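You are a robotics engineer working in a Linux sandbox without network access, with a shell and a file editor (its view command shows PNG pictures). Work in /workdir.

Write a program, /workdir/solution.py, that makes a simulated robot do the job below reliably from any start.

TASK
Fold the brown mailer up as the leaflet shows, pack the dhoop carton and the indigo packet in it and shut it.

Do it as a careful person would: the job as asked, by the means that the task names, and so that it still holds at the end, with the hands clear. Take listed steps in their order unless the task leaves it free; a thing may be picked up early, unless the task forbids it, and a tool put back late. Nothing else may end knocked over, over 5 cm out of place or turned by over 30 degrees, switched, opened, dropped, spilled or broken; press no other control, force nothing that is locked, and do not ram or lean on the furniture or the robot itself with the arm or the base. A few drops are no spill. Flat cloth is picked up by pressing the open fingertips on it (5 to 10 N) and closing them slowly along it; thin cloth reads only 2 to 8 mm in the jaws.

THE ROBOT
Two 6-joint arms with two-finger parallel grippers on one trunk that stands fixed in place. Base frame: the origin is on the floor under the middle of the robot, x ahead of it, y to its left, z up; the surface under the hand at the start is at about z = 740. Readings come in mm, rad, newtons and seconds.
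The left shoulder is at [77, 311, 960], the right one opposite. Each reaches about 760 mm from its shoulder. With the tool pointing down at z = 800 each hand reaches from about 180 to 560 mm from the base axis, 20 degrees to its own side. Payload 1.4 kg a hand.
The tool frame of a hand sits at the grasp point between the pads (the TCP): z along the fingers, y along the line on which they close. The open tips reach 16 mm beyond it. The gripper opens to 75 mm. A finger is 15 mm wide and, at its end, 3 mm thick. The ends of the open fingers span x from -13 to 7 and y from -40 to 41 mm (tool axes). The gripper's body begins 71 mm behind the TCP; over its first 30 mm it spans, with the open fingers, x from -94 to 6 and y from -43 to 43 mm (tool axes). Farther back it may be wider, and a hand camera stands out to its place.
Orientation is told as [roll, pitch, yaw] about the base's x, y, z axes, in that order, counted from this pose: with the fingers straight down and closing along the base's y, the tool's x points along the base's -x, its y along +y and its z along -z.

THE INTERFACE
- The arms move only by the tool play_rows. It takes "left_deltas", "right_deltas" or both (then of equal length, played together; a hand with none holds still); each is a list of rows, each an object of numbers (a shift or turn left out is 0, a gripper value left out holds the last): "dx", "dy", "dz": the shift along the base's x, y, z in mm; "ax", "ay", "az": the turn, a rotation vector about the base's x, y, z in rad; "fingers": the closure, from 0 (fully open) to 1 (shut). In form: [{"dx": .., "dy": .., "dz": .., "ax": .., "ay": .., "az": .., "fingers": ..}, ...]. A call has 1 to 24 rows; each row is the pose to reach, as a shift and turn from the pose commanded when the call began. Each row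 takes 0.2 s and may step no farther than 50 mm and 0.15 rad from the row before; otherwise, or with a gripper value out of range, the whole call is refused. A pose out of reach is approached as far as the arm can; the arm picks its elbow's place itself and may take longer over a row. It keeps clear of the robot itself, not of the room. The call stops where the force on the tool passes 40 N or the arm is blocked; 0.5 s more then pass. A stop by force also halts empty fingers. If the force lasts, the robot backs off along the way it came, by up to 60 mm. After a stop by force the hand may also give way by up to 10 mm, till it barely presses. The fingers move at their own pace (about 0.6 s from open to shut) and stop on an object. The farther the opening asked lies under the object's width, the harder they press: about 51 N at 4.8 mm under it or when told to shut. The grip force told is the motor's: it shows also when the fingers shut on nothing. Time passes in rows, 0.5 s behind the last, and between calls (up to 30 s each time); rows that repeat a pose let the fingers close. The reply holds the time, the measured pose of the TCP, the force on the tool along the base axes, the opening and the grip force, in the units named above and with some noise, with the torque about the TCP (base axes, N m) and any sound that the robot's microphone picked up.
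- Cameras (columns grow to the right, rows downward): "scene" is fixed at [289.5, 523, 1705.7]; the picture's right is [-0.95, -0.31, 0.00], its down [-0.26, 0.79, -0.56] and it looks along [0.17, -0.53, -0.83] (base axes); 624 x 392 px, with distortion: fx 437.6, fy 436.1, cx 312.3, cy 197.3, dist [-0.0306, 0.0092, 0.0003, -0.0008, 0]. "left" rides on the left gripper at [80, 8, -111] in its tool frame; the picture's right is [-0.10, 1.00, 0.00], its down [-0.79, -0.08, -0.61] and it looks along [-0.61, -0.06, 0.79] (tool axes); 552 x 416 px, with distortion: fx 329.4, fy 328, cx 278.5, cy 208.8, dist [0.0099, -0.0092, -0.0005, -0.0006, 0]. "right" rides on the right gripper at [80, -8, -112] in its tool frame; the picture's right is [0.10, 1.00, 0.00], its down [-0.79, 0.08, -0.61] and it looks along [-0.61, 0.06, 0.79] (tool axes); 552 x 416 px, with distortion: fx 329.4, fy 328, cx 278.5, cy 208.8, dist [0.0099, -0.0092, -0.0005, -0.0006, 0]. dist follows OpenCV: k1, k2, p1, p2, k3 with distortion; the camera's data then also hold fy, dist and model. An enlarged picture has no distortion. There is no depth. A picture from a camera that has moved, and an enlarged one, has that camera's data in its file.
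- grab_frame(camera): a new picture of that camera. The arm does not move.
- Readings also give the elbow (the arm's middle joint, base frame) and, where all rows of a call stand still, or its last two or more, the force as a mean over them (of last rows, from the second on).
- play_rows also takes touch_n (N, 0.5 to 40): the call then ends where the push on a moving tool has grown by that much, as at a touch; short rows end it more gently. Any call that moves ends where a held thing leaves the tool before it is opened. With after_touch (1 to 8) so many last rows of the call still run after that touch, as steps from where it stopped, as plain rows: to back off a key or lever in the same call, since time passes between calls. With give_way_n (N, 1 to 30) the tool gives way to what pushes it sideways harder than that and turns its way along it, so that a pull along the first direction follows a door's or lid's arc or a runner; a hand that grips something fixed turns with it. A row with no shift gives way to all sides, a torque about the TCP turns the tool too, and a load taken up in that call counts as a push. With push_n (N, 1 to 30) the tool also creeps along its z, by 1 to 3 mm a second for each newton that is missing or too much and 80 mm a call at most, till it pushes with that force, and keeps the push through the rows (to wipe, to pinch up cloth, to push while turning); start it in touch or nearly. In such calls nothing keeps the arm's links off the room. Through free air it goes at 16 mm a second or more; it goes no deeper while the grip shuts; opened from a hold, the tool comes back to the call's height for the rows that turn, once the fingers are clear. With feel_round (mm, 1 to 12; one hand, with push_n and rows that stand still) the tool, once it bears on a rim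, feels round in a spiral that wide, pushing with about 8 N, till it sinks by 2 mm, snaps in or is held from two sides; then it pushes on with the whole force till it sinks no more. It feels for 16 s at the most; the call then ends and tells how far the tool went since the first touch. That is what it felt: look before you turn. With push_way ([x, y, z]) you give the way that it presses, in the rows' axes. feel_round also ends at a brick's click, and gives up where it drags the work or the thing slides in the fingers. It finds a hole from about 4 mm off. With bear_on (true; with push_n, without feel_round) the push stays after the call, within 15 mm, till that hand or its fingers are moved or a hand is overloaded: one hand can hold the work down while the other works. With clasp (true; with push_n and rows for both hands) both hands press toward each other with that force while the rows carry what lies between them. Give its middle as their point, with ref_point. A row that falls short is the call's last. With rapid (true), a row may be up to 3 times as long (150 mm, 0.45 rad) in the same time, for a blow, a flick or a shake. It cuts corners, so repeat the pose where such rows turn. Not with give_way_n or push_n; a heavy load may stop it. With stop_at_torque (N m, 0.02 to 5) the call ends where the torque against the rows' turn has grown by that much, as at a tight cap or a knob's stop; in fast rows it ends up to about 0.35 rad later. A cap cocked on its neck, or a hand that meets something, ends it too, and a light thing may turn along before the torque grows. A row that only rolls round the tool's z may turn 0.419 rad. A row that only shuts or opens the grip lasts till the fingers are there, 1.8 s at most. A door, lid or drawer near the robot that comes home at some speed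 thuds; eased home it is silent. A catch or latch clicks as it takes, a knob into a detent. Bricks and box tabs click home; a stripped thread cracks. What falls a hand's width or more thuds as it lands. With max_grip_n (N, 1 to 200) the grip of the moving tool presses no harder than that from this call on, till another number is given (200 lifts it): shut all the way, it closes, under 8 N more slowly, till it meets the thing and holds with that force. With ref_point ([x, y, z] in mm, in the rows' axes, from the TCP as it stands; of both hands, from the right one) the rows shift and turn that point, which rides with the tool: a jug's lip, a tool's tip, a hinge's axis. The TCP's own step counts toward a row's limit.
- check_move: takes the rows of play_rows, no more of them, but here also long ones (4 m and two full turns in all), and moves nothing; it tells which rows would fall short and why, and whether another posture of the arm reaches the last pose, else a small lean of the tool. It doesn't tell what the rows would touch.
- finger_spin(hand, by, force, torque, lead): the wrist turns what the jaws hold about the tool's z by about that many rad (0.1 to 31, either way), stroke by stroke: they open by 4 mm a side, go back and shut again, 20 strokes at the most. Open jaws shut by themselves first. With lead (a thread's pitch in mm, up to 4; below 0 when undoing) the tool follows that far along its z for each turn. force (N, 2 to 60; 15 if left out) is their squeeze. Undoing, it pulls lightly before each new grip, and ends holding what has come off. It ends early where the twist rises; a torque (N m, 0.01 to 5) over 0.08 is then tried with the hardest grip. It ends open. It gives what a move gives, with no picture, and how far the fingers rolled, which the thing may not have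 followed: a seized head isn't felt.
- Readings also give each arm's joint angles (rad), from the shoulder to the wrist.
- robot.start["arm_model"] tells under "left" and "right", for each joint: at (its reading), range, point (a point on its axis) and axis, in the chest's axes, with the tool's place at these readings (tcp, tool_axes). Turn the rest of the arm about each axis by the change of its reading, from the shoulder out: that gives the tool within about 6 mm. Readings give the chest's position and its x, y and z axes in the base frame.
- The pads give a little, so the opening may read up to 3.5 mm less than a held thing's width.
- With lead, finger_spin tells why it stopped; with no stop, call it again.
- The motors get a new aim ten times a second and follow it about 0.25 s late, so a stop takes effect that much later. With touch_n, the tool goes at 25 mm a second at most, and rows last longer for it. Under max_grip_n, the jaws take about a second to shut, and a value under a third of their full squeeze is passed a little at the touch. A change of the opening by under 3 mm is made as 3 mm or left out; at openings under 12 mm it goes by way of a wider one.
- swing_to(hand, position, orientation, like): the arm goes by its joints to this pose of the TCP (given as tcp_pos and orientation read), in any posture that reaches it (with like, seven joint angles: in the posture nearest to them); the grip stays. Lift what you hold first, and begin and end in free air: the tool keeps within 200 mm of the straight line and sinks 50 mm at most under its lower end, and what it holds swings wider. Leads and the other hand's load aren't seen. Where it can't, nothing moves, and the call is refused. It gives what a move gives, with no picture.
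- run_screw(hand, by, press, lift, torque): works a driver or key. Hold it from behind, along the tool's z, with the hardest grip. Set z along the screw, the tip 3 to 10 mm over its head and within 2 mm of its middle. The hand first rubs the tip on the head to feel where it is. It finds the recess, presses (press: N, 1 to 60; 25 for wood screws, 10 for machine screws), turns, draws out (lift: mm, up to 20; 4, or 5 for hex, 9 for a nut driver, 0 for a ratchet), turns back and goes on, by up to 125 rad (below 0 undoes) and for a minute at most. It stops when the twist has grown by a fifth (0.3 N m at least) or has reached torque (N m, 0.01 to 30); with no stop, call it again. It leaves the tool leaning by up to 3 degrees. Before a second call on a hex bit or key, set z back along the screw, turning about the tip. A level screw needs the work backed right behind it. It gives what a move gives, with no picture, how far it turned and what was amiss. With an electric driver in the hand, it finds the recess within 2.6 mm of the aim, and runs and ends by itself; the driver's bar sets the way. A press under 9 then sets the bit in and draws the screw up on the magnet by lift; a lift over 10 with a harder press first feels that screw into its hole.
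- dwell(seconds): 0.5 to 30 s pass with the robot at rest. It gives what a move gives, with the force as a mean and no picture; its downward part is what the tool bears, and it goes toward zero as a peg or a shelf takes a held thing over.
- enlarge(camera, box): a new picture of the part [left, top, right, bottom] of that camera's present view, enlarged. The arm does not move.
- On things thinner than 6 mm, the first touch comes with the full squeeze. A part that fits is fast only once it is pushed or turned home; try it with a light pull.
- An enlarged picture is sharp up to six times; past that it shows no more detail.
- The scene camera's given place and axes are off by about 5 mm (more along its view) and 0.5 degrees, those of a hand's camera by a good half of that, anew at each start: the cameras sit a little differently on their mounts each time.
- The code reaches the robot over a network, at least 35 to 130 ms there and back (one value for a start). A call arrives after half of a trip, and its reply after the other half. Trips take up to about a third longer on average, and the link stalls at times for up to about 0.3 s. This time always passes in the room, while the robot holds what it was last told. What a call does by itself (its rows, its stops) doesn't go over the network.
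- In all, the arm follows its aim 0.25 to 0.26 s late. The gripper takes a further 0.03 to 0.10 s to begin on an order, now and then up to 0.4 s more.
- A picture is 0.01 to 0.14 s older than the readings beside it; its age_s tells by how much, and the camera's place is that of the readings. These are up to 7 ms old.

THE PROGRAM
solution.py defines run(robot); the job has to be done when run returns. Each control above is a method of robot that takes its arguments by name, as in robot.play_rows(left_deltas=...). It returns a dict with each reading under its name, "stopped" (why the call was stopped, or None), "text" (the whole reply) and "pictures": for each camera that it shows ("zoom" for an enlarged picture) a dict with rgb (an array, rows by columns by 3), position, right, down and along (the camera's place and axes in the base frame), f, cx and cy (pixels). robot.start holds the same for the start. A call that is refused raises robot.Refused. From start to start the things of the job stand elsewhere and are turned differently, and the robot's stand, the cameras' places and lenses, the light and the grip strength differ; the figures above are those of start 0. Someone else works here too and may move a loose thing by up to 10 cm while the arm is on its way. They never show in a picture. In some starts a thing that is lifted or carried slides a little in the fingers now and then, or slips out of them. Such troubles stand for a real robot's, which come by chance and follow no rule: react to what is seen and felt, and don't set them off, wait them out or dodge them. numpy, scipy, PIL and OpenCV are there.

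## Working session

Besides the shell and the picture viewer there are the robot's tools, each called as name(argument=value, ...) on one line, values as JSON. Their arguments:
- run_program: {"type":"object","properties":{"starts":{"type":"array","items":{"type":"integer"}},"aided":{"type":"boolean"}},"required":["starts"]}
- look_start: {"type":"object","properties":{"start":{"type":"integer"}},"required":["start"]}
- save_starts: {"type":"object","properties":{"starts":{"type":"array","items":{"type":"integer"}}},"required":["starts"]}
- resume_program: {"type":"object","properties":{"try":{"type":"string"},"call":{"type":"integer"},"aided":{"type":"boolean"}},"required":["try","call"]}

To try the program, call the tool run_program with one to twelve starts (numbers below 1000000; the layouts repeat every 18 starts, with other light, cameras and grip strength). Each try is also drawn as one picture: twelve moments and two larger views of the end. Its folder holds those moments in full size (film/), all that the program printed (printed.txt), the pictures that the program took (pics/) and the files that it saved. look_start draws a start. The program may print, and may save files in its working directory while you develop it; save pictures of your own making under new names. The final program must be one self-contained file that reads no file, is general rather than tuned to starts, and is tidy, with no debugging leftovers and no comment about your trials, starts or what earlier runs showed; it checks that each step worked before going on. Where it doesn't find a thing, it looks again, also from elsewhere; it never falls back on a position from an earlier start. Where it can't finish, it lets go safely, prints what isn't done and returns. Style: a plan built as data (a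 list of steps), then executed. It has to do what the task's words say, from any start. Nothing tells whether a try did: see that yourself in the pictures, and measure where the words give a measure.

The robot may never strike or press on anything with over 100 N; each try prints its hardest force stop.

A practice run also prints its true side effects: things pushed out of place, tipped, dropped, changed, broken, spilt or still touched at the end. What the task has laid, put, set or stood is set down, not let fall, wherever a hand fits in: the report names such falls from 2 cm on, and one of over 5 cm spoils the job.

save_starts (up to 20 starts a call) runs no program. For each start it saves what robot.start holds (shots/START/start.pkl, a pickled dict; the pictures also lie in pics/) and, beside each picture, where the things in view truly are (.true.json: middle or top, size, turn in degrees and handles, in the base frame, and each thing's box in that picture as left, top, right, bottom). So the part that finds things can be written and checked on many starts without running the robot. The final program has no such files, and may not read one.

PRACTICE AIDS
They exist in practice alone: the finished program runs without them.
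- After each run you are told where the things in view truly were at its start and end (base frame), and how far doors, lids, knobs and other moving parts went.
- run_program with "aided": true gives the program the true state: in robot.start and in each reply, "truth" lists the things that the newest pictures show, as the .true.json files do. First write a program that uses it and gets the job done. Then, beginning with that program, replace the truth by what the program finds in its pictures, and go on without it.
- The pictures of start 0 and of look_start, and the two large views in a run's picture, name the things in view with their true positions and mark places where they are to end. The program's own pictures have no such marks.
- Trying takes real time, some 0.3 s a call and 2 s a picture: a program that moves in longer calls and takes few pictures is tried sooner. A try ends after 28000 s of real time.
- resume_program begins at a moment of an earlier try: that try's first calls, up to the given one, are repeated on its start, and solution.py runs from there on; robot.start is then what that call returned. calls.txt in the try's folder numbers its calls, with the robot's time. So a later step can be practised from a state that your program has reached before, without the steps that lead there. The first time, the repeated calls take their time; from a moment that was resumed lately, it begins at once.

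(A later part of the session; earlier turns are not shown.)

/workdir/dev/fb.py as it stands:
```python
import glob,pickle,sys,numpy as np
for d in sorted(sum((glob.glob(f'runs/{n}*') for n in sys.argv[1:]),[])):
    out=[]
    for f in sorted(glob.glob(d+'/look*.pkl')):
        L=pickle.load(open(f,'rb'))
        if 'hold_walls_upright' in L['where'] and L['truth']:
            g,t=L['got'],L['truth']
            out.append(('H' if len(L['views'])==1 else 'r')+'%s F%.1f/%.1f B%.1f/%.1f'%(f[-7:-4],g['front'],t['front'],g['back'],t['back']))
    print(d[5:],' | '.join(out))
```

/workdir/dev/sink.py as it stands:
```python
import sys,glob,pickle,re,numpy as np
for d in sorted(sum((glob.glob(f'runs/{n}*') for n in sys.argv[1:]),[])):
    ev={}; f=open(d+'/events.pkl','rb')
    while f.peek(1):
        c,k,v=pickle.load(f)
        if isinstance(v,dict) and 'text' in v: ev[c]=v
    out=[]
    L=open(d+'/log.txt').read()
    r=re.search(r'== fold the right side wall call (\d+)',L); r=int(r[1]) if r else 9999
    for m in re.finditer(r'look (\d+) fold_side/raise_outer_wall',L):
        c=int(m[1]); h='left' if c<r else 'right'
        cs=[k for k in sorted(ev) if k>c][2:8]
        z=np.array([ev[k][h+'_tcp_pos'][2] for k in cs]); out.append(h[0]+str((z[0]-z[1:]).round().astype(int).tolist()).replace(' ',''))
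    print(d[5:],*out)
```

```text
truly, parts that move: brown mailer left inner wall turns from 90 (shut) to 0 (open) degrees: 0 at the start, 0 to 103.4 on the way, 90.5 at the end; brown mailer left wall top turns from 90 (shut) to 0 (open) degrees: 0 at the start, 0 to 97.9 on the way, 88.9 at the end; brown mailer left front ear turns from 90 (shut) to 0 (open) degrees: -0 at the start, -7 to 144.2 on the way, 89.5 at the end; brown mailer left outer wall turns from 90 (shut) to 0 (open) degrees: -0 at the start, -5 to 90.5 on the way, 89.6 at the end; brown mailer left back ear turns from 90 (shut) to 0 (open) degrees: 0 at the start, -17.3 to 145.3 on the way, 89.5 at the end; brown mailer back wall turns from 90 (shut) to 0 (open) degrees: -0 at the start, -0 to 144 on the way, 91.1 at the end; brown mailer front wall turns from 90 (shut) to 0 (open) degrees: 0 at the start, -1.1 to 139.8 on the way, 89.3 at the end; brown mailer right outer wall turns from 90 (shut) to 0 (open) degrees: -0 at the start, -4.9 to 90.5 on the way, 89.6 at the end

start 132: the program ran to its end; ended at 848 s after 427 calls; force stops 0; side effects: none; picture: runs/118_start132/film.png
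truly, at the start (base frame, mm): brown mailer middle [378.0, -69.0, 741.0], turned -117.0 degrees; dhoop carton middle [303.0, 172.0, 749.0], turned 167.0 degrees; brown mailer inside top [381.0, -71.0, 743.0], turned -117.0 degrees; indigo packet middle [615.0, -457.0, 751.0], turned -168.0 degrees; brown mailer front wall middle [298.0, -29.0, 741.0], turned to 0.0 degrees (shut 90.0, open 0.0); brown mailer left front ear middle [351.0, 73.0, 741.0], turned to -0.0 degrees (shut 90.0, open 0.0); brown mailer right front ear middle [248.0, -133.0, 741.0], turned to -0.0 degrees (shut 90.0, open 0.0); brown mailer left outer wall middle [434.0, 44.0, 741.0], turned to -0.0 degrees (shut 90.0, open 0.0); brown mailer left wall top middle [450.0, 76.0, 741.0], turned to 0.0 degrees (shut 90.0, open 0.0); brown mailer left inner wall middle [466.0, 107.0, 741.0], turned to 0.0 degrees (shut 90.0, open 0.0); brown mailer right outer wall middle [322.0, -182.0, 741.0], turned to -0.0 degrees (shut 90.0, open 0.0); brown mailer back wall middle [458.0, -109.0, 741.0], turned to -0.0 degrees (shut 90.0, open 0.0); brown mailer left back ear middle [508.0, -5.0, 741.0], turned to 0.0 degrees (shut 90.0, open 0.0); brown mailer right wall top middle [306.0, -214.0, 741.0], turned to 0.0 degrees (shut 90.0, open 0.0); brown mailer right inner wall middle [290.0, -245.0, 741.0], turned to 0.0 degrees (shut 90.0, open 0.0); brown mailer right back ear middle [405.0, -211.0, 741.0], turned to 0.0 degrees (shut 90.0, open 0.0)
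truly, at the end (base frame, mm): brown mailer middle [454.0, -5.0, 741.0], turned -83.0 degrees; brown mailer left wall top middle [442.0, 84.0, 807.0], turned to 86.3 degrees (shut 90.0, open 0.0); brown mailer right wall top middle [465.0, -95.0, 807.0], turned to 89.0 degrees (shut 90.0, open 0.0); brown mailer right lid wing middle [465.0, -81.0, 781.0], turned to 103.1 degrees (shut 90.0, open 0.0); brown mailer lid middle [454.0, -5.0, 804.0], turned to 91.3 degrees (shut 90.0, open 0.0); brown mailer left lid wing middle [445.0, 71.0, 781.0], turned to 103.3 degrees (shut 90.0, open 0.0); brown mailer right front ear middle [434.0, -99.0, 773.0], turned to 89.5 degrees (shut 90.0, open 0.0); brown mailer right inner wall middle [465.0, -91.0, 775.0], turned to 90.4 degrees (shut 90.0, open 0.0); brown mailer right outer wall middle [466.0, -98.0, 774.0], turned to 89.6 degrees (shut 90.0, open 0.0); brown mailer left inner wall middle [443.0, 81.0, 775.0], turned to 93.0 degrees (shut 90.0, open 0.0); brown mailer left outer wall middle [442.0, 88.0, 774.0], turned to 89.6 degrees (shut 90.0, open 0.0); brown mailer left front ear middle [411.0, 80.0, 773.0], turned to 89.5 degrees (shut 90.0, open 0.0); brown mailer front wall middle [397.0, -12.0, 774.0], turned to 89.3 degrees (shut 90.0, open 0.0); brown mailer tuck flap middle [400.0, -12.0, 773.0], turned to 88.3 degrees (shut 90.0, open 0.0); brown mailer back wall middle [509.0, 2.0, 774.0], turned to 91.1 degrees (shut 90.0, open 0.0); mailer leaflet middle [781.0, -21.0, 873.0], turned -94.0 degrees
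truly, parts that move: brown mailer front wall turns from 90 (shut) to 0 (open) degrees: 0 at the start, -1 to 139.1 on the way, 89.3 at the end; brown mailer left front ear turns from 90 (shut) to 0 (open) degrees: -0 at the start, -6.3 to 144.8 on the way, 89.5 at the end; brown mailer right front ear turns from 90 (shut) to 0 (open) degrees: -0 at the start, -6.3 to 145.4 on the way, 89.5 at the end; brown mailer left outer wall turns from 90 (shut) to 0 (open) degrees: -0 at the start, -5.1 to 90.4 on the way, 89.6 at the end; brown mailer left wall top turns from 90 (shut) to 0 (open) degrees: 0 at the start, 0 to 89.7 on the way, 86.3 at the end; brown mailer left inner wall turns from 90 (shut) to 0 (open) degrees: 0 at the start, 0 to 109.4 on the way, 93 at the end; brown mailer right outer wall turns from 90 (shut) to 0 (open) degrees: -0 at the start, -5.1 to 90.4 on the way, 89.6 at the end; brown mailer back wall turns from 90 (shut) to 0 (open) degrees: -0 at the start, -0.3 to 143.5 on the way, 91.1 at the end

start 133: the program ran to its end; ended at 790 s after 397 calls; force stops 0; side effects: none; picture: runs/118_start133/film.png
truly, at the start (base frame, mm): brown mailer middle [373.0, -28.0, 741.0], turned -92.0 degrees; dhoop carton middle [501.0, 294.0, 749.0], turned 176.0 degrees; brown mailer inside top [377.0, -28.0, 743.0], turned -92.0 degrees; indigo packet middle [449.0, -332.0, 751.0], turned 78.0 degrees; brown mailer right inner wall middle [366.0, -225.0, 741.0], turned to 0.0 degrees (shut 90.0, open 0.0); brown mailer left inner wall middle [379.0, 169.0, 741.0], turned to 0.0 degrees (shut 90.0, open 0.0); brown mailer right wall top middle [368.0, -190.0, 741.0], turned to 0.0 degrees (shut 90.0, open 0.0);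 brown mailer left wall top middle [378.0, 134.0, 741.0], turned to 0.0 degrees (shut 90.0, open 0.0); brown mailer right front ear middle [281.0, -140.0, 741.0], turned to -0.0 degrees (shut 90.0, open 0.0); brown mailer right outer wall middle [369.0, -154.0, 741.0], turned to -0.0 degrees (shut 90.0, open 0.0); brown mailer left front ear middle [289.0, 90.0, 741.0], turned to -0.0 degrees (shut 90.0, open 0.0); brown mailer left outer wall middle [377.0, 98.0, 741.0], turned to -0.0 degrees (shut 90.0, open 0.0)
truly, at the end (base frame, mm): brown mailer middle [454.0, -8.0, 741.0], turned -83.0 degrees; brown mailer left wall top middle [443.0, 81.0, 807.0], turned to 88.5 degrees (shut 90.0, open 0.0); brown mailer right wall top middle [464.0, -98.0, 807.0], turned to 89.4 degrees (shut 90.0, open 0.0); brown mailer right lid wing middle [464.0, -84.0, 781.0], turned to 103.1 degrees (shut 90.0, open 0.0); brown mailer left lid wing middle [446.0, 68.0, 781.0], turned to 103.3 degrees (shut 90.0, open 0.0); brown mailer lid middle [454.0, -8.0, 804.0], turned to 91.3 degrees (shut 90.0, open 0.0); brown mailer right front ear middle [432.0, -102.0, 773.0], turned to 89.5 degrees (shut 90.0, open 0.0); brown mailer right inner wall middle [464.0, -94.0, 775.0], turned to 90.0 degrees (shut 90.0, open 0.0); brown mailer left outer wall middle [443.0, 85.0, 774.0], turned to 89.6 degrees (shut 90.0, open 0.0); brown mailer left inner wall middle [444.0, 77.0, 775.0], turned to 90.9 degrees (shut 90.0, open 0.0); brown mailer right outer wall middle [464.0, -101.0, 774.0], turned to 89.6 degrees (shut 90.0, open 0.0); brown mailer left front ear middle [412.0, 77.0, 773.0], turned to 89.5 degrees (shut 90.0, open 0.0); brown mailer front wall middle [397.0, -15.0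, 774.0], turned to 89.3 degrees (shut 90.0, open 0.0); brown mailer tuck flap middle [400.0, -15.0, 773.0], turned to 88.3 degrees (shut 90.0, open 0.0); brown mailer back wall middle [509.0, -2.0, 774.0], turned to 91.1 degrees (shut 90.0, open 0.0); mailer leaflet middle [771.0, 61.0, 873.0], turned -92.0 degrees
truly, parts that move: brown mailer right inner wall turns from 90 (shut) to 0 (open) degrees: 0 at the start, 0 to 110.1 on the way, 90 at the end; brown mailer left inner wall turns from 90 (shut) to 0 (open) degrees: 0 at the start, 0 to 107.7 on the way, 90.9 at the end; brown mailer right wall top turns from 90 (shut) to 0 (open) degrees: 0 at the start, -0.2 to 98.1 on the way, 89.4 at the end; brown mailer left wall top turns from 90 (shut) to 0 (open) degrees: 0 at the start, -0.2 to 97.7 on the way, 88.5 at the end; brown mailer right front ear turns from 90 (shut) to 0 (open) degrees: -0 at the start, -6.4 to 145.5 on the way, 89.5 at the end; brown mailer right outer wall turns from 90 (shut) to 0 (open) degrees: -0 at the start, -4.8 to 90.5 on the way, 89.6 at the end; brown mailer left front ear turns from 90 (shut) to 0 (open) degrees: -0 at the start, -6.4 to 144.5 on the way, 89.5 at the end; brown mailer left outer wall turns from 90 (shut) to 0 (open) degrees: -0 at the start, -4.8 to 90.5 on the way, 89.6 at the end

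start 134: the program ran to its end; ended at 867 s after 425 calls; force stops 0; side effects: none; picture: runs/118_start134/film.png
truly, at the start (base frame, mm): brown mailer middle [393.0, 162.0, 741.0], turned -66.0 degrees; dhoop carton middle [454.0, 437.0, 749.0], turned -128.0 degrees; brown mailer inside top [396.0, 163.0, 743.0], turned -66.0 degrees; indigo packet middle [619.0, -247.0, 751.0], turned -129.0 degrees; brown mailer left inner wall middle [312.0, 342.0, 741.0], turned to 0.0 degrees (shut 90.0, open 0.0); brown mailer left wall top middle [326.0, 309.0, 741.0], turned to 0.0 degrees (shut 90.0, open 0.0); brown mailer left outer wall middle [341.0, 277.0, 741.0], turned to -0.0 degrees (shut 90.0, open 0.0); brown mailer left front ear middle [265.0, 231.0, 741.0], turned to -0.0 degrees (shut 90.0, open 0.0); brown mailer left back ear middle [425.0, 303.0, 741.0], turned to 0.0 degrees (shut 90.0, open 0.0); yellow t-shirt middle [494.0, -710.0, 742.0], its own corners (two of the hem, then the upper outer ends) [[289.0, -861.0, 742.0], [290.0, -560.0, 743.0], [596.0, -480.0, 743.0], [596.0, -941.0, 743.0]], the middle of its top edge [675.0, -710.0, 742.0], 100% lying open; brown mailer left lid wing middle [510.0, 331.0, 741.0], turned to 0.0 degrees (shut 90.0, open 0.0)
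truly, at the end (base frame, mm): brown mailer middle [447.0, -3.0, 741.0], turned -85.0 degrees; brown mailer left wall top middle [440.0, 87.0, 807.0], turned to 88.3 degrees (shut 90.0, open 0.0); brown mailer right wall top middle [455.0, -92.0, 807.0], turned to 88.9 degrees (shut 90.0, open 0.0); brown mailer left lid wing middle [442.0, 74.0, 781.0], turned to 103.3 degrees (shut 90.0, open 0.0); brown mailer right lid wing middle [455.0, -79.0, 781.0], turned to 103.1 degrees (shut 90.0, open 0.0); brown mailer left inner wall middle [440.0, 83.0, 775.0], turned to 91.1 degrees (shut 90.0, open 0.0); brown mailer left outer wall middle [440.0, 91.0, 774.0], turned to 89.6 degrees (shut 90.0, open 0.0); brown mailer left front ear middle [408.0, 85.0, 773.0], turned to 89.5 degrees (shut 90.0, open 0.0); brown mailer lid middle [448.0, -3.0, 804.0], turned to 91.3 degrees (shut 90.0, open 0.0); brown mailer right front ear middle [423.0, -95.0, 773.0], turned to 89.5 degrees (shut 90.0, open 0.0); brown mailer right inner wall middle [455.0, -89.0, 775.0], turned to 90.5 degrees (shut 90.0, open 0.0); brown mailer right outer wall middle [455.0, -96.0, 774.0], turned to 89.6 degrees (shut 90.0, open 0.0); brown mailer front wall middle [391.0, -7.0, 774.0], turned to 89.2 degrees (shut 90.0, open 0.0); brown mailer tuck flap middle [394.0, -7.0, 773.0], turned to 88.3 degrees (shut 90.0, open 0.0); brown mailer back wall middle [503.0, 2.0, 774.0], turned to 91.1 degrees (shut 90.0, open 0.0); mailer leaflet middle [837.0, 177.0, 873.0], turned -92.0 degrees
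truly, parts that move: brown mailer left inner wall turns from 90 (shut) to 0 (open) degrees: 0 at the start, 0 to 106.5 on the way, 91.1 at the end; brown mailer left wall top turns from 90 (shut) to 0 (open) degrees: 0 at the start, -1.3 to 90.8 on the way, 88.3 at the end; brown mailer left outer wall turns from 90 (shut) to 0 (open) degrees: -0 at the start, -5.3 to 90.4 on the way, 89.6 at the end; brown mailer left front ear turns from 90 (shut) to 0 (open) degrees: -0 at the start, -6.5 to 145.1 on the way, 89.5 at the end; brown mailer left back ear turns from 90 (shut) to 0 (open) degrees: 0 at the start, -17.3 to 145.4 on the way, 89.5 at the end; brown mailer left lid wing turns from 90 (shut) to 0 (open) degrees: 0 at the start, -4.8 to 172 on the way, 103.3 at the end; brown mailer front wall turns from 90 (shut) to 0 (open) degrees: 0 at the start, -1.3 to 139.3 on the way, 89.2 at the end; brown mailer right outer wall turns from 90 (shut) to 0 (open) degrees: -0 at the start, -5.3 to 90.4 on the way, 89.6 at the end

start 135: the program ran to its end; ended at 852 s after 437 calls; force stops 0; side effects: none; picture: runs/118_start135/film.png
truly, at the start (base frame, mm): brown mailer middle [350.0, 30.0, 741.0], turned -109.0 degrees; dhoop carton middle [233.0, 365.0, 749.0], turned 153.0 degrees; brown mailer inside top [354.0, 29.0, 743.0], turned -109.0 degrees; indigo packet middle [222.0, -254.0, 751.0], turned 40.0 degrees; brown mailer right outer wall middle [308.0, -89.0, 741.0], turned to -0.0 degrees (shut 90.0, open 0.0); brown mailer right wall top middle [297.0, -123.0, 741.0], turned to 0.0 degrees (shut 90.0, open 0.0); brown mailer left outer wall middle [391.0, 149.0, 741.0], turned to -0.0 degrees (shut 90.0, open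 0.0); brown mailer left wall top middle [403.0, 183.0, 741.0], turned to 0.0 degrees (shut 90.0, open 0.0); brown mailer left front ear middle [305.0, 168.0, 741.0], turned to -0.0 degrees (shut 90.0, open 0.0); brown mailer right inner wall middle [285.0, -156.0, 741.0], turned to 0.0 degrees (shut 90.0, open 0.0); brown mailer left inner wall middle [415.0, 216.0, 741.0], turned to 0.0 degrees (shut 90.0, open 0.0); brown mailer right back ear middle [395.0, -107.0, 741.0], turned to 0.0 degrees (shut 90.0, open 0.0); brown mailer right front ear middle [229.0, -50.0, 741.0], turned to -0.0 degrees (shut 90.0, open 0.0); brown mailer left back ear middle [470.0, 110.0, 741.0], turned to 0.0 degrees (shut 90.0, open 0.0); brown mailer front wall middle [266.0, 59.0, 741.0], turned to 0.0 degrees (shut 90.0, open 0.0); brown mailer back wall middle [434.0, 1.0, 741.0], turned to -0.0 degrees (shut 90.0, open 0.0)
truly, at the end (base frame, mm): brown mailer middle [453.0, 1.0, 741.0], turned -84.0 degrees; brown mailer left wall top middle [444.0, 91.0, 807.0], turned to 88.6 degrees (shut 90.0, open 0.0); brown mailer right wall top middle [461.0, -89.0, 807.0], turned to 89.1 degrees (shut 90.0, open 0.0); brown mailer left lid wing middle [446.0, 77.0, 781.0], turned to 103.3 degrees (shut 90.0, open 0.0); brown mailer right lid wing middle [461.0, -75.0, 781.0], turned to 103.1 degrees (shut 90.0, open 0.0); brown mailer lid middle [453.0, 1.0, 804.0], turned to 91.3 degrees (shut 90.0, open 0.0); brown mailer right front ear middle [430.0, -92.0, 773.0], turned to 89.5 degrees (shut 90.0, open 0.0); brown mailer left outer wall middle [444.0, 94.0, 774.0], turned to 89.6 degrees (shut 90.0, open 0.0); brown mailer left inner wall middle [444.0, 87.0, 775.0], turned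 to 90.8 degrees (shut 90.0, open 0.0); brown mailer right inner wall middle [461.0, -85.0, 775.0], turned to 90.3 degrees (shut 90.0, open 0.0); brown mailer right outer wall middle [462.0, -92.0, 774.0], turned to 89.6 degrees (shut 90.0, open 0.0); brown mailer left front ear middle [412.0, 88.0, 773.0], turned to 89.5 degrees (shut 90.0, open 0.0); brown mailer front wall middle [396.0, -4.0, 774.0], turned to 89.3 degrees (shut 90.0, open 0.0); brown mailer tuck flap middle [399.0, -4.0, 773.0], turned to 88.3 degrees (shut 90.0, open 0.0); brown mailer back wall middle [508.0, 6.0, 774.0], turned to 91.1 degrees (shut 90.0, open 0.0); mailer leaflet middle [743.0, -83.0, 873.0], turned -89.0 degrees
truly, parts that move: brown mailer right outer wall turns from 90 (shut) to 0 (open) degrees: -0 at the start, -4.3 to 90.4 on the way, 89.6 at the end; brown mailer right wall top turns from 90 (shut) to 0 (open) degrees: 0 at the start, 0 to 98 on the way, 89.1 at the end; brown mailer left outer wall turns from 90 (shut) to 0 (open) degrees: -0 at the start, -4.3 to 90.4 on the way, 89.6 at the end; brown mailer left wall top turns from 90 (shut) to 0 (open) degrees: 0 at the start, -1.2 to 97.1 on the way, 88.6 at the end; brown mailer left front ear turns from 90 (shut) to 0 (open) degrees: -0 at the start, -6.2 to 145.2 on the way, 89.5 at the end; brown mailer right inner wall turns from 90 (shut) to 0 (open) degrees: 0 at the start, 0 to 110.4 on the way, 90.3 at the end; brown mailer left inner wall turns from 90 (shut) to 0 (open) degrees: 0 at the start, 0 to 104.5 on the way, 90.8 at the end; brown mailer right back ear turns from 90 (shut) to 0 (open) degrees: 0 at the start, -5.3 to 144.8 on the way, 89.5 at the end

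start 136: the program ran to its end; ended at 801 s after 409 calls; force stops 0; side effects: none; picture: runs/118_start136/film.png
truly, at the start (base frame, mm): brown mailer middle [333.0, -95.0, 741.0], turned -120.0 degrees; dhoop carton middle [526.0, 168.0, 749.0], turned -130.0 degrees; brown mailer inside top [337.0, -97.0, 743.0], turned -120.0 degrees; indigo packet middle [453.0, -432.0, 751.0], turned 76.0 degrees; brown mailer left front ear middle [315.0, 48.0, 741.0], turned to -0.0 degrees (shut 90.0, open 0.0); brown mailer front wall middle [257.0, -51.0, 741.0], turned to 0.0 degrees (shut 90.0, open 0.0); brown mailer left outer wall middle [396.0, 14.0, 741.0], turned to -0.0 degrees (shut 90.0, open 0.0); brown mailer left wall top middle [414.0, 45.0, 741.0], turned to 0.0 degrees (shut 90.0, open 0.0); brown mailer left inner wall middle [432.0, 75.0, 741.0], turned to 0.0 degrees (shut 90.0, open 0.0); brown mailer right front ear middle [200.0, -151.0, 741.0], turned to -0.0 degrees (shut 90.0, open 0.0); brown mailer left back ear middle [467.0, -40.0, 741.0], turned to 0.0 degrees (shut 90.0, open 0.0); brown mailer back wall middle [411.0, -140.0, 741.0], turned to -0.0 degrees (shut 90.0, open 0.0); brown mailer right outer wall middle [270.0, -205.0, 741.0], turned to -0.0 degrees (shut 90.0, open 0.0); brown mailer right wall top middle [252.0, -236.0, 741.0], turned to 0.0 degrees (shut 90.0, open 0.0); brown mailer right back ear middle [352.0, -239.0, 741.0], turned to 0.0 degrees (shut 90.0, open 0.0); brown mailer right inner wall middle [235.0, -266.0, 741.0], turned to 0.0 degrees (shut 90.0, open 0.0)
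truly, at the end (base frame, mm): brown mailer middle [450.0, -8.0, 741.0], turned -83.0 degrees; brown mailer left wall top middle [439.0, 82.0, 807.0], turned to 86.6 degrees (shut 90.0, open 0.0); brown mailer right wall top middle [461.0, -97.0, 807.0], turned to 89.4 degrees (shut 90.0, open 0.0); brown mailer right lid wing middle [461.0, -84.0, 781.0], turned to 103.1 degrees (shut 90.0, open 0.0); brown mailer left lid wing middle [442.0, 68.0, 781.0], turned to 103.3 degrees (shut 90.0, open 0.0); brown mailer lid middle [451.0, -8.0, 804.0], turned to 91.3 degrees (shut 90.0, open 0.0); brown mailer right front ear middle [430.0, -101.0, 773.0], turned to 89.5 degrees (shut 90.0, open 0.0); brown mailer left inner wall middle [440.0, 78.0, 775.0], turned to 92.7 degrees (shut 90.0, open 0.0); brown mailer left outer wall middle [439.0, 85.0, 774.0], turned to 89.6 degrees (shut 90.0, open 0.0); brown mailer right inner wall middle [461.0, -94.0, 775.0], turned to 89.9 degrees (shut 90.0, open 0.0); brown mailer right outer wall middle [462.0, -101.0, 774.0], turned to 89.6 degrees (shut 90.0, open 0.0); brown mailer left front ear middle [408.0, 78.0, 773.0], turned to 89.5 degrees (shut 90.0, open 0.0); brown mailer front wall middle [394.0, -15.0, 774.0], turned to 89.2 degrees (shut 90.0, open 0.0); brown mailer tuck flap middle [397.0, -14.0, 773.0], turned to 88.3 degrees (shut 90.0, open 0.0); brown mailer back wall middle [506.0, -1.0, 774.0], turned to 91.1 degrees (shut 90.0, open 0.0); mailer leaflet middle [772.0, -6.0, 873.0], turned -90.0 degrees
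truly, parts that move: brown mailer left front ear turns from 90 (shut) to 0 (open) degrees: -0 at the start, -6.4 to 144.4 on the way, 89.5 at the end; brown mailer front wall turns from 90 (shut) to 0 (open) degrees: 0 at the start, -1.3 to 139.2 on the way, 89.2 at the end; brown mailer left outer wall turns from 90 (shut) to 0 (open) degrees: -0 at the start, -4.6 to 90.4 on the way, 89.6 at the end; brown mailer left wall top turns from 90 (shut) to 0 (open) degrees: 0 at the start, 0 to 97.8 on the way, 86.6 at the end; brown mailer left inner wall turns from 90 (shut) to 0 (open) degrees: 0 at the start, 0 to 111.1 on the way, 92.7 at the end; brown mailer right front ear turns from 90 (shut) to 0 (open) degrees: -0 at the start, -6.4 to 145.5 on the way, 89.5 at the end; brown mailer left back ear turns from 90 (shut) to 0 (open) degrees: 0 at the start, -16.9 to 145.2 on the way, 89.5 at the end; brown mailer back wall turns from 90 (shut) to 0 (open) degrees: -0 at the start, -0.2 to 143.8 on the way, 91.1 at the end

start 137: the program ran to its end; ended at 435 s after 202 calls; force stops 0; side effects: none; picture: runs/118_start137/film.png
truly, at the start (base frame, mm): brown mailer middle [275.0, -99.0, 741.0], turned -75.0 degrees; dhoop carton middle [391.0, 204.0, 749.0], turned -109.0 degrees; brown mailer inside top [278.0, -98.0, 743.0], turned -75.0 degrees; indigo packet middle [533.0, -332.0, 751.0], turned 0.0 degrees; brown mailer left outer wall middle [241.0, 22.0, 741.0], turned to -0.0 degrees (shut 90.0, open 0.0); brown mailer left wall top middle [232.0, 57.0, 741.0], turned to 0.0 degrees (shut 90.0, open 0.0); brown mailer left back ear middle [329.0, 35.0, 741.0], turned to 0.0 degrees (shut 90.0, open 0.0); brown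 mailer left inner wall middle [222.0, 91.0, 741.0], turned to 0.0 degrees (shut 90.0, open 0.0); brown mailer left front ear middle [160.0, -11.0, 741.0], turned to -0.0 degrees (shut 90.0, open 0.0); brown mailer back wall middle [361.0, -75.0, 741.0], turned to -0.0 degrees (shut 90.0, open 0.0); brown mailer left lid wing middle [417.0, 50.0, 741.0], turned to 0.0 degrees (shut 90.0, open 0.0); brown mailer front wall middle [189.0, -123.0, 741.0], turned to 0.0 degrees (shut 90.0, open 0.0); brown mailer lid middle [445.0, -52.0, 741.0], turned to -0.0 degrees (shut 90.0, open 0.0); brown mailer right back ear middle [389.0, -187.0, 741.0], turned to 0.0 degrees (shut 90.0, open 0.0); brown mailer right outer wall middle [308.0, -221.0, 741.0], turned to -0.0 degrees (shut 90.0, open 0.0); brown mailer tuck flap middle [525.0, -30.0, 741.0], turned to -0.0 degrees (shut 90.0, open 0.0)
truly, at the end (base frame, mm): brown mailer middle [333.0, -28.0, 741.0], turned -87.0 degrees; dhoop carton middle [480.0, 202.0, 749.0], turned -109.0 degrees; brown mailer inside top [337.0, -28.0, 743.0], turned -87.0 degrees; indigo packet middle [533.0, -332.0, 751.0], turned 0.0 degrees; brown mailer tuck flap middle [443.0, -23.0, 919.0], turned to -0.0 degrees (shut 90.0, open 0.0); brown mailer left lid wing middle [438.0, 83.0, 835.0], turned to -2.8 degrees (shut 90.0, open 0.0); brown mailer right lid wing middle [447.0, -129.0, 835.0], turned to 0.8 degrees (shut 90.0, open 0.0); brown mailer lid middle [442.0, -23.0, 835.0], turned to 52.7 degrees (shut 90.0, open 0.0); brown mailer right front ear middle [277.0, -146.0, 772.0], turned to -1.0 degrees (shut 90.0, open 0.0); brown mailer right back ear middle [420.0, -139.0, 760.0], turned to 0.4 degrees (shut 90.0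, open 0.0); brown mailer left back ear middle [408.0, 91.0, 760.0], turned to 1.2 degrees (shut 90.0, open 0.0); brown mailer left front ear middle [265.0, 83.0, 772.0], turned to -0.7 degrees (shut 90.0, open 0.0); brown mailer right inner wall middle [342.0, -219.0, 760.0], turned to 32.9 degrees (shut 90.0, open 0.0); brown mailer right outer wall middle [339.0, -154.0, 742.0], turned to 0.0 degrees (shut 90.0, open 0.0); brown mailer right wall top middle [341.0, -190.0, 742.0], turned to 2.1 degrees (shut 90.0, open 0.0); brown mailer front wall middle [271.0, -31.0, 773.0], turned to 80.7 degrees (shut 90.0, open 0.0)
truly, parts that move: brown mailer left outer wall turns from 90 (shut) to 0 (open) degrees: -0 at the start, -4.9 to 3.2 on the way, 0.7 at the end; brown mailer left wall top turns from 90 (shut) to 0 (open) degrees: 0 at the start, 0 to 12.4 on the way, 1 at the end; brown mailer left back ear turns from 90 (shut) to 0 (open) degrees: 0 at the start, 0 to 1.4 on the way, 1.2 at the end; brown mailer left inner wall turns from 90 (shut) to 0 (open) degrees: 0 at the start, 0 to 64.9 on the way, 30.3 at the end; brown mailer left front ear turns from 90 (shut) to 0 (open) degrees: -0 at the start, -6.7 to 0.1 on the way, -0.7 at the end; brown mailer back wall turns from 90 (shut) to 0 (open) degrees: -0 at the start, -0 to 87.1 on the way, 38.3 at the end; brown mailer left lid wing turns from 90 (shut) to 0 (open) degrees: 0 at the start, -10 to 0.6 on the way, -2.8 at the end; brown mailer front wall turns from 90 (shut) to 0 (open) degrees: 0 at the start, -1.4 to 139.4 on the way, 80.7 at the end

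start 138: the program ran to its end; ended at 817 s after 401 calls; force stops 0; side effects: none; picture: runs/118_start138/film.png
truly, at the start (base frame, mm): brown mailer middle [395.0, 157.0, 741.0], turned -59.0 degrees; dhoop carton middle [453.0, 440.0, 749.0], turned -148.0 degrees; brown mailer inside top [398.0, 159.0, 743.0], turned -59.0 degrees; indigo packet middle [617.0, -163.0, 751.0], turned -72.0 degrees; brown mailer left inner wall middle [293.0, 326.0, 741.0], turned to 0.0 degrees (shut 90.0, open 0.0); brown mailer left wall top middle [311.0, 296.0, 741.0], turned to 0.0 degrees (shut 90.0, open 0.0); brown mailer left outer wall middle [330.0, 265.0, 741.0], turned to -0.0 degrees (shut 90.0, open 0.0); brown mailer left back ear middle [410.0, 301.0, 741.0], turned to 0.0 degrees (shut 90.0, open 0.0); brown mailer left front ear middle [260.0, 211.0, 741.0], turned to -0.0 degrees (shut 90.0, open 0.0); yellow t-shirt middle [444.0, -760.0, 742.0], its own corners (two of the hem, then the upper outer ends) [[239.0, -911.0, 742.0], [240.0, -610.0, 743.0], [546.0, -530.0, 743.0], [546.0, -991.0, 743.0]], the middle of its top edge [625.0, -760.0, 742.0], 100% lying open; brown mailer left lid wing middle [491.0, 339.0, 741.0], turned to 0.0 degrees (shut 90.0, open 0.0)
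truly, at the end (base frame, mm): brown mailer middle [452.0, -5.0, 741.0], turned -82.0 degrees; brown mailer left wall top middle [440.0, 84.0, 807.0], turned to 88.8 degrees (shut 90.0, open 0.0); brown mailer right wall top middle [464.0, -95.0, 807.0], turned to 89.0 degrees (shut 90.0, open 0.0); brown mailer left lid wing middle [443.0, 71.0, 781.0], turned to 103.3 degrees (shut 90.0, open 0.0); brown mailer right lid wing middle [463.0, -81.0, 781.0], turned to 103.1 degrees (shut 90.0, open 0.0); brown mailer left outer wall middle [439.0, 88.0, 774.0], turned to 89.6 degrees (shut 90.0, open 0.0); brown mailer left inner wall middle [440.0, 80.0, 775.0], turned to 90.6 degrees (shut 90.0, open 0.0); brown mailer lid middle [452.0, -5.0, 804.0], turned to 91.3 degrees (shut 90.0, open 0.0); brown mailer right front ear middle [432.0, -99.0, 773.0], turned to 89.5 degrees (shut 90.0, open 0.0); brown mailer left front ear middle [408.0, 80.0, 773.0], turned to 89.5 degrees (shut 90.0, open 0.0); brown mailer right inner wall middle [463.0, -91.0, 775.0], turned to 90.4 degrees (shut 90.0, open 0.0); brown mailer right outer wall middle [464.0, -98.0, 774.0], turned to 89.6 degrees (shut 90.0, open 0.0); brown mailer front wall middle [395.0, -13.0, 774.0], turned to 89.2 degrees (shut 90.0, open 0.0); brown mailer tuck flap middle [398.0, -12.0, 773.0], turned to 88.3 degrees (shut 90.0, open 0.0); brown mailer back wall middle [507.0, 2.0, 774.0], turned to 91.1 degrees (shut 90.0, open 0.0); mailer leaflet middle [785.0, 109.0, 873.0], turned -91.0 degrees
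truly, parts that move: brown mailer left inner wall turns from 90 (shut) to 0 (open) degrees: 0 at the start, 0 to 111.3 on the way, 90.6 at the end; brown mailer left wall top turns from 90 (shut) to 0 (open) degrees: 0 at the start, -1 to 91.2 on the way, 88.8 at the end; brown mailer left outer wall turns from 90 (shut) to 0 (open) degrees: -0 at the start, -5.6 to 90.4 on the way, 89.6 at the end; brown mailer left back ear turns from 90 (shut) to 0 (open) degrees: 0 at the start, -15 to 144.5 on the way, 89.5 at the end; brown mailer left front ear turns from 90 (shut) to 0 (open) degrees: -0 at the start, -6 to 145.2 on the way, 89.5 at the end; brown mailer left lid wing turns from 90 (shut) to 0 (open) degrees: 0 at the start, -2.4 to 172 on the way, 103.3 at the end; brown mailer front wall turns from 90 (shut) to 0 (open) degrees: 0 at the start, -1 to 139 on the way, 89.2 at the end; brown mailer right front ear turns from 90 (shut) to 0 (open) degrees: -0 at the start, -6 to 145.1 on the way, 89.5 at the end

start 140: the program ran to its end; ended at 849 s after 425 calls; force stops 0; side effects: none; picture: runs/118_start140/film.png
truly, at the start (base frame, mm): brown mailer middle [315.0, 0.0, 741.0], turned -69.0 degrees; dhoop carton middle [534.0, 259.0, 749.0], turned -6.0 degrees; brown mailer inside top [319.0, 1.0, 743.0], turned -69.0 degrees; indigo packet middle [491.0, -297.0, 751.0], turned -77.0 degrees; brown mailer left outer wall middle [270.0, 118.0, 741.0], turned to -0.0 degrees (shut 90.0, open 0.0); brown mailer left back ear middle [356.0, 139.0, 741.0], turned to 0.0 degrees (shut 90.0, open 0.0); brown mailer left wall top middle [257.0, 151.0, 741.0], turned to 0.0 degrees (shut 90.0, open 0.0); brown mailer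 back wall middle [399.0, 32.0, 741.0], turned to -0.0 degrees (shut 90.0, open 0.0); brown mailer left inner wall middle [245.0, 184.0, 741.0], turned to 0.0 degrees (shut 90.0, open 0.0); brown mailer left front ear middle [192.0, 76.0, 741.0], turned to -0.0 degrees (shut 90.0, open 0.0); brown mailer left lid wing middle [442.0, 162.0, 741.0], turned to 0.0 degrees (shut 90.0, open 0.0); brown mailer front wall middle [232.0, -32.0, 741.0], turned to 0.0 degrees (shut 90.0, open 0.0); brown mailer lid middle [480.0, 63.0, 741.0], turned to -0.0 degrees (shut 90.0, open 0.0); brown mailer right back ear middle [438.0, -76.0, 741.0], turned to 0.0 degrees (shut 90.0, open 0.0); brown mailer right outer wall middle [360.0, -118.0, 741.0], turned to -0.0 degrees (shut 90.0, open 0.0); brown mailer tuck flap middle [558.0, 93.0, 741.0], turned to -0.0 degrees (shut 90.0, open 0.0)
truly, at the end (base frame, mm): brown mailer middle [454.0, -5.0, 741.0], turned -82.0 degrees; brown mailer left wall top middle [442.0, 84.0, 807.0], turned to 87.7 degrees (shut 90.0, open 0.0); brown mailer right wall top middle [466.0, -94.0, 807.0], turned to 89.0 degrees (shut 90.0, open 0.0); brown mailer left lid wing middle [445.0, 71.0, 781.0], turned to 103.3 degrees (shut 90.0, open 0.0); brown mailer right lid wing middle [466.0, -81.0, 781.0], turned to 103.1 degrees (shut 90.0, open 0.0); brown mailer lid middle [454.0, -5.0, 804.0], turned to 91.4 degrees (shut 90.0, open 0.0); brown mailer right front ear middle [435.0, -99.0, 773.0], turned to 89.5 degrees (shut 90.0, open 0.0); brown mailer left inner wall middle [442.0, 80.0, 775.0], turned to 91.6 degrees (shut 90.0, open 0.0); brown mailer left outer wall middle [441.0, 88.0, 774.0], turned to 89.6 degrees (shut 90.0,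 open 0.0); brown mailer right inner wall middle [466.0, -91.0, 775.0], turned to 90.3 degrees (shut 90.0, open 0.0); brown mailer right outer wall middle [467.0, -98.0, 774.0], turned to 89.6 degrees (shut 90.0, open 0.0); brown mailer left front ear middle [410.0, 80.0, 773.0], turned to 89.5 degrees (shut 90.0, open 0.0); brown mailer front wall middle [398.0, -13.0, 774.0], turned to 89.3 degrees (shut 90.0, open 0.0); brown mailer tuck flap middle [401.0, -12.0, 773.0], turned to 88.2 degrees (shut 90.0, open 0.0); brown mailer back wall middle [509.0, 2.0, 774.0], turned to 91.1 degrees (shut 90.0, open 0.0); mailer leaflet middle [769.0, -29.0, 873.0], turned -89.0 degrees
truly, parts that move: brown mailer left outer wall turns from 90 (shut) to 0 (open) degrees: -0 at the start, -4 to 90.4 on the way, 89.6 at the end; brown mailer left back ear turns from 90 (shut) to 0 (open) degrees: 0 at the start, -16.9 to 144.9 on the way, 89.5 at the end; brown mailer left wall top turns from 90 (shut) to 0 (open) degrees: 0 at the start, -1.5 to 90.4 on the way, 87.7 at the end; brown mailer back wall turns from 90 (shut) to 0 (open) degrees: -0 at the start, -0 to 143.8 on the way, 91.1 at the end; brown mailer left inner wall turns from 90 (shut) to 0 (open) degrees: 0 at the start, 0 to 109.4 on the way, 91.6 at the end; brown mailer left front ear turns from 90 (shut) to 0 (open) degrees: -0 at the start, -6.4 to 145.1 on the way, 89.5 at the end; brown mailer left lid wing turns from 90 (shut) to 0 (open) degrees: 0 at the start, -2.1 to 172 on the way, 103.3 at the end; brown mailer front wall turns from 90 (shut) to 0 (open) degrees: 0 at the start, -1.3 to 139.2 on the way, 89.3 at the end

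start 141: the program ran to its end; ended at 793 s after 398 calls; force stops 0; side effects: none; picture: runs/118_start141/film.png
truly, at the start (base frame, mm): brown mailer middle [327.0, 25.0, 741.0], turned -65.0 degrees; dhoop carton middle [308.0, 367.0, 749.0], turned 95.0 degrees; brown mailer inside top [331.0, 27.0, 743.0], turned -65.0 degrees; indigo packet middle [534.0, -221.0, 751.0], turned -108.0 degrees; brown mailer left back ear middle [359.0, 166.0, 741.0], turned to 0.0 degrees (shut 90.0, open 0.0); brown mailer left inner wall middle [245.0, 205.0, 741.0], turned to 0.0 degrees (shut 90.0, open 0.0); brown mailer left wall top middle [260.0, 173.0, 741.0], turned to 0.0 degrees (shut 90.0, open 0.0); brown mailer left outer wall middle [275.0, 140.0, 741.0], turned to -0.0 degrees (shut 90.0, open 0.0); brown mailer left lid wing middle [444.0, 195.0, 741.0], turned to 0.0 degrees (shut 90.0, open 0.0); brown mailer back wall middle [408.0, 62.0, 741.0], turned to -0.0 degrees (shut 90.0, open 0.0); brown mailer left front ear middle [200.0, 94.0, 741.0], turned to -0.0 degrees (shut 90.0, open 0.0); brown mailer lid middle [488.0, 99.0, 741.0], turned to -0.0 degrees (shut 90.0, open 0.0); brown mailer front wall middle [247.0, -11.0, 741.0], turned to 0.0 degrees (shut 90.0, open 0.0); brown mailer tuck flap middle [564.0, 133.0, 741.0], turned to -0.0 degrees (shut 90.0, open 0.0); brown mailer right back ear middle [455.0, -43.0, 741.0], turned to 0.0 degrees (shut 90.0, open 0.0); brown mailer right lid wing middle [532.0, 2.0, 741.0], turned to 0.0 degrees (shut 90.0, open 0.0)
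truly, at the end (base frame, mm): brown mailer middle [451.0, -5.0, 741.0], turned -85.0 degrees; brown mailer left wall top middle [443.0, 85.0, 807.0], turned to 87.6 degrees (shut 90.0, open 0.0); brown mailer right wall top middle [459.0, -95.0, 807.0], turned to 88.9 degrees (shut 90.0, open 0.0); brown mailer left lid wing middle [446.0, 71.0, 781.0], turned to 103.3 degrees (shut 90.0, open 0.0); brown mailer right lid wing middle [459.0, -81.0, 781.0], turned to 103.1 degrees (shut 90.0, open 0.0); brown mailer lid middle [452.0, -5.0, 804.0], turned to 91.3 degrees (shut 90.0, open 0.0); brown mailer left inner wall middle [444.0, 81.0, 775.0], turned to 91.8 degrees (shut 90.0, open 0.0); brown mailer right front ear middle [428.0, -97.0, 773.0], turned to 89.5 degrees (shut 90.0, open 0.0); brown mailer left outer wall middle [443.0, 88.0, 774.0], turned to 89.6 degrees (shut 90.0, open 0.0); brown mailer left front ear middle [412.0, 82.0, 773.0], turned to 89.5 degrees (shut 90.0, open 0.0); brown mailer right inner wall middle [459.0, -91.0, 775.0], turned to 90.5 degrees (shut 90.0, open 0.0); brown mailer right outer wall middle [460.0, -98.0, 774.0], turned to 89.6 degrees (shut 90.0, open 0.0); brown mailer front wall middle [395.0, -10.0, 774.0], turned to 89.3 degrees (shut 90.0, open 0.0); brown mailer tuck flap middle [398.0, -10.0, 773.0], turned to 88.3 degrees (shut 90.0, open 0.0); brown mailer back wall middle [507.0, 0.0, 774.0], turned to 91.1 degrees (shut 90.0, open 0.0); mailer leaflet middle [784.0, 35.0, 873.0], turned -89.0 degrees
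truly, parts that move: brown mailer left back ear turns from 90 (shut) to 0 (open) degrees: 0 at the start, -15.9 to 144.8 on the way, 89.5 at the end; brown mailer left inner wall turns from 90 (shut) to 0 (open) degrees: 0 at the start, 0 to 109.6 on the way, 91.8 at the end; brown mailer left wall top turns from 90 (shut) to 0 (open) degrees: 0 at the start, -0.7 to 93.9 on the way, 87.6 at the end; brown mailer left outer wall turns from 90 (shut) to 0 (open) degrees: -0 at the start, -4.5 to 90.4 on the way, 89.6 at the end; brown mailer left lid wing turns from 90 (shut) to 0 (open) degrees: 0 at the start, -1.6 to 172 on the way, 103.3 at the end; brown mailer back wall turns from 90 (shut) to 0 (open) degrees: -0 at the start, -0 to 143.5 on the way, 91.1 at the end; brown mailer left front ear turns from 90 (shut) to 0 (open) degrees: -0 at the start, -6.7 to 144.7 on the way, 89.5 at the end; brown mailer lid turns from 90 (shut) to 0 (open) degrees: -0 at the start, -71 to 91.3 on the way, 91.3 at the end
```

```bash
cd /workdir && ./rep | grep -v last | cut -c1-170; python3 dev/fb.py 118 | sed 's/r[0-9]* F[^|]*| //g'; python3 dev/sink.py 118 >/dev/null
```

```text
118_start123 shut the lid call 338 t=715 real 1261 end real 1391
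118_start124 shut the lid call 384 t=764 real 1304 end real 1437
118_start127 shut the lid call 355 t=722 real 1269 end real 1398
118_start132 shut the lid call 388 t=780 real 1339 end real 1473
118_start133 shut the lid call 359 t=725 real 1240 end real 1368
118_start134 shut the lid call 383 t=796 real 1350 end real 1481
   @293 !! pack the dhoop carton: the left hand holds 0.7 mm
118_start135 shut the lid call 399 t=786 real 1330 end real 1454
118_start136 shut the lid call 367 t=732 real 1275 end real 1410
118_start137 fold up the back wall call 104 t=195 real 284 end real 647
   @120 !! fold up the back wall: it did not work
   @146 !! fold up the back wall: it did not work
   @172 !! fold up the back wall: it did not work
   @198 !! fold up the back wall: it did not work
   @198 !! Not done: fold up the back wall; fold in the left back ear; fold in the left front ear; fold in the right back ear; fold in the right front ear; fold the left 
118_start138 shut the lid call 364 t=752 real 1310 end real 1438
118_start140 shut the lid call 381 t=776 real 1311 end real 1458
   @295 !! pack the dhoop carton: the left hand holds 0.3 mm
118_start141 shut the lid call 357 t=726 real 1287 end real 1422
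118_start123 H176 F86.9/85.0 B89.0/88.4
118_start124 H217 F88.6/87.0 B88.6/88.2
118_start127 H194 F89.9/89.6 B87.9/87.0
118_start132 H210 F88.8/87.5 B87.8/87.1
118_start133 H193 F88.7/87.7 B87.4/86.4
118_start134 H174 F90.3/89.4 B86.8/86.2 | H189 F88.0/86.7 B88.6/88.1
118_start135 H235 F87.5/85.7 B89.2/88.4
118_start136 H191 F88.3/87.1 B87.5/86.6
118_start137 
118_start138 H198 F89.7/88.5 B88.0/87.3
118_start140 H193 F88.6/87.5 B88.2/87.2
118_start141 H177 F90.1/89.3 B86.5/85.7 | H193 F88.3/86.8 B88.3/87.6
```

```bash
cd /workdir && ls && ./short_log 118_start137 | tail -60
```

```text
b
dev
ev
lg
mk
pics
rep
rl
runs
short
short_log
shots
sm
sm2
sm3
solution.py
src
start0
== find the blank call 0 t=0 real 0
 cal 17 [2.6, 2.3, 1.9, 1.9, 2.2, 4.8, 1.4, 2.0, 1.7, 2.4, 1.7, 1.3, 1.7, 3.1, 2.6, 1.3, 1.8] {'left': [-0.1, 0.2, 0.7, -0.9, 0.7, -0.4], 'right': [-0
== see that the dhoop carton is out of the way call 38 t=64 real 71
 item 40 find_in_view dhoop 387,208 y70 true [391.0, 204.0, 749.0] y-109.0 t0
 item 48 find_in_view dhoop 391,205 y70 true [391.0, 204.0, 749.0] y-109.0 t0
 item 60 find_in_view dhoop 478,206 y71 true [480.0, 202.0, 749.0] y-109.0 t0
== see that the indigo packet is out of the way call 60 t=98 real 104
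 item 62 find_in_view indig 533,-333 y179 true [533.0, -332.0, 751.0] y0.0 t0
== raise the side flaps call 62 t=100 real 106
 look 65 raise_side_flaps q0.94 err[0.0 -0.5 -0.1] 274,-99,-0 y15.2 
 look 68 raise_side_flaps q0.67 err[-0.2 -0.3 -0.1] 274,-99,-0 y15.2 
 look 75 raise_side_flaps q0.93 err[-0.3 -0.1 -0.1] 273,-101,0 y15.9 li=30(+5) ri=24
== bring the blank to the work place call 75 t=119 real 129
 look 84 bring_to_place q0.88 err[-0.3 0.1 -0.4] 295,-48,0 y0.4 lt=2 li=31(+7) rt=3(-3) ri=29(+8)
== crease the back wall call 84 t=135 real 152
== fold up the front wall call 90 t=157 real 201
 look 104 fold_front_wall q0.66 err[0.4 0.6 0.0] 338,-53,0 y-0.7 F=83 B=28 lt=2 li=32 rt=9(-9) ri=58(+10)
== fold up the back wall call 104 t=195 real 284
 look 120 fold_back_wall q0.94 err[1.4 0.1 -0.3] 338,-54,-0 y4.5 F=82 li=32(+8)
!! fold up the back wall: it did not work
 look 127 take_stock q0.89 err[-0.3 -0.2 -0.2] 338,-54,-0 y4.5 F=82 lo=0 lt=2 li=32
 look 146 fold_back_wall q0.94 err[1.0 -0.0 -0.3] 313,-42,-0 y1.1 B=35 ri=30
!! fold up the back wall: it did not work
 look 153 take_stock q0.92 err[0.4 0.3 -0.2] 313,-42,-0 y1.1 F=81 lt=2(+4) li=31(-6) ri=30
 look 172 fold_back_wall q0.95 err[0.8 0.0 -0.2] 328,-55,-0 y-1.6 li=31(-7) ri=32(+3)
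!! fold up the back wall: it did not work
 look 179 take_stock q0.80 err[-0.6 -0.1 -0.1] 328,-55,-0 y-1.6 F=81(+7) li=31(-7) rt=2 ri=32
 look 198 fold_back_wall q0.95 err[1.1 -0.6 -0.2] 333,-28,-0 y2.9 F=81 rt=2 ri=33
!! fold up the back wall: it did not work
!! Not done: fold up the back wall; fold in the left back ear; fold in the left front ear; fold in the right back ear; fold in the right front ear; fo
```

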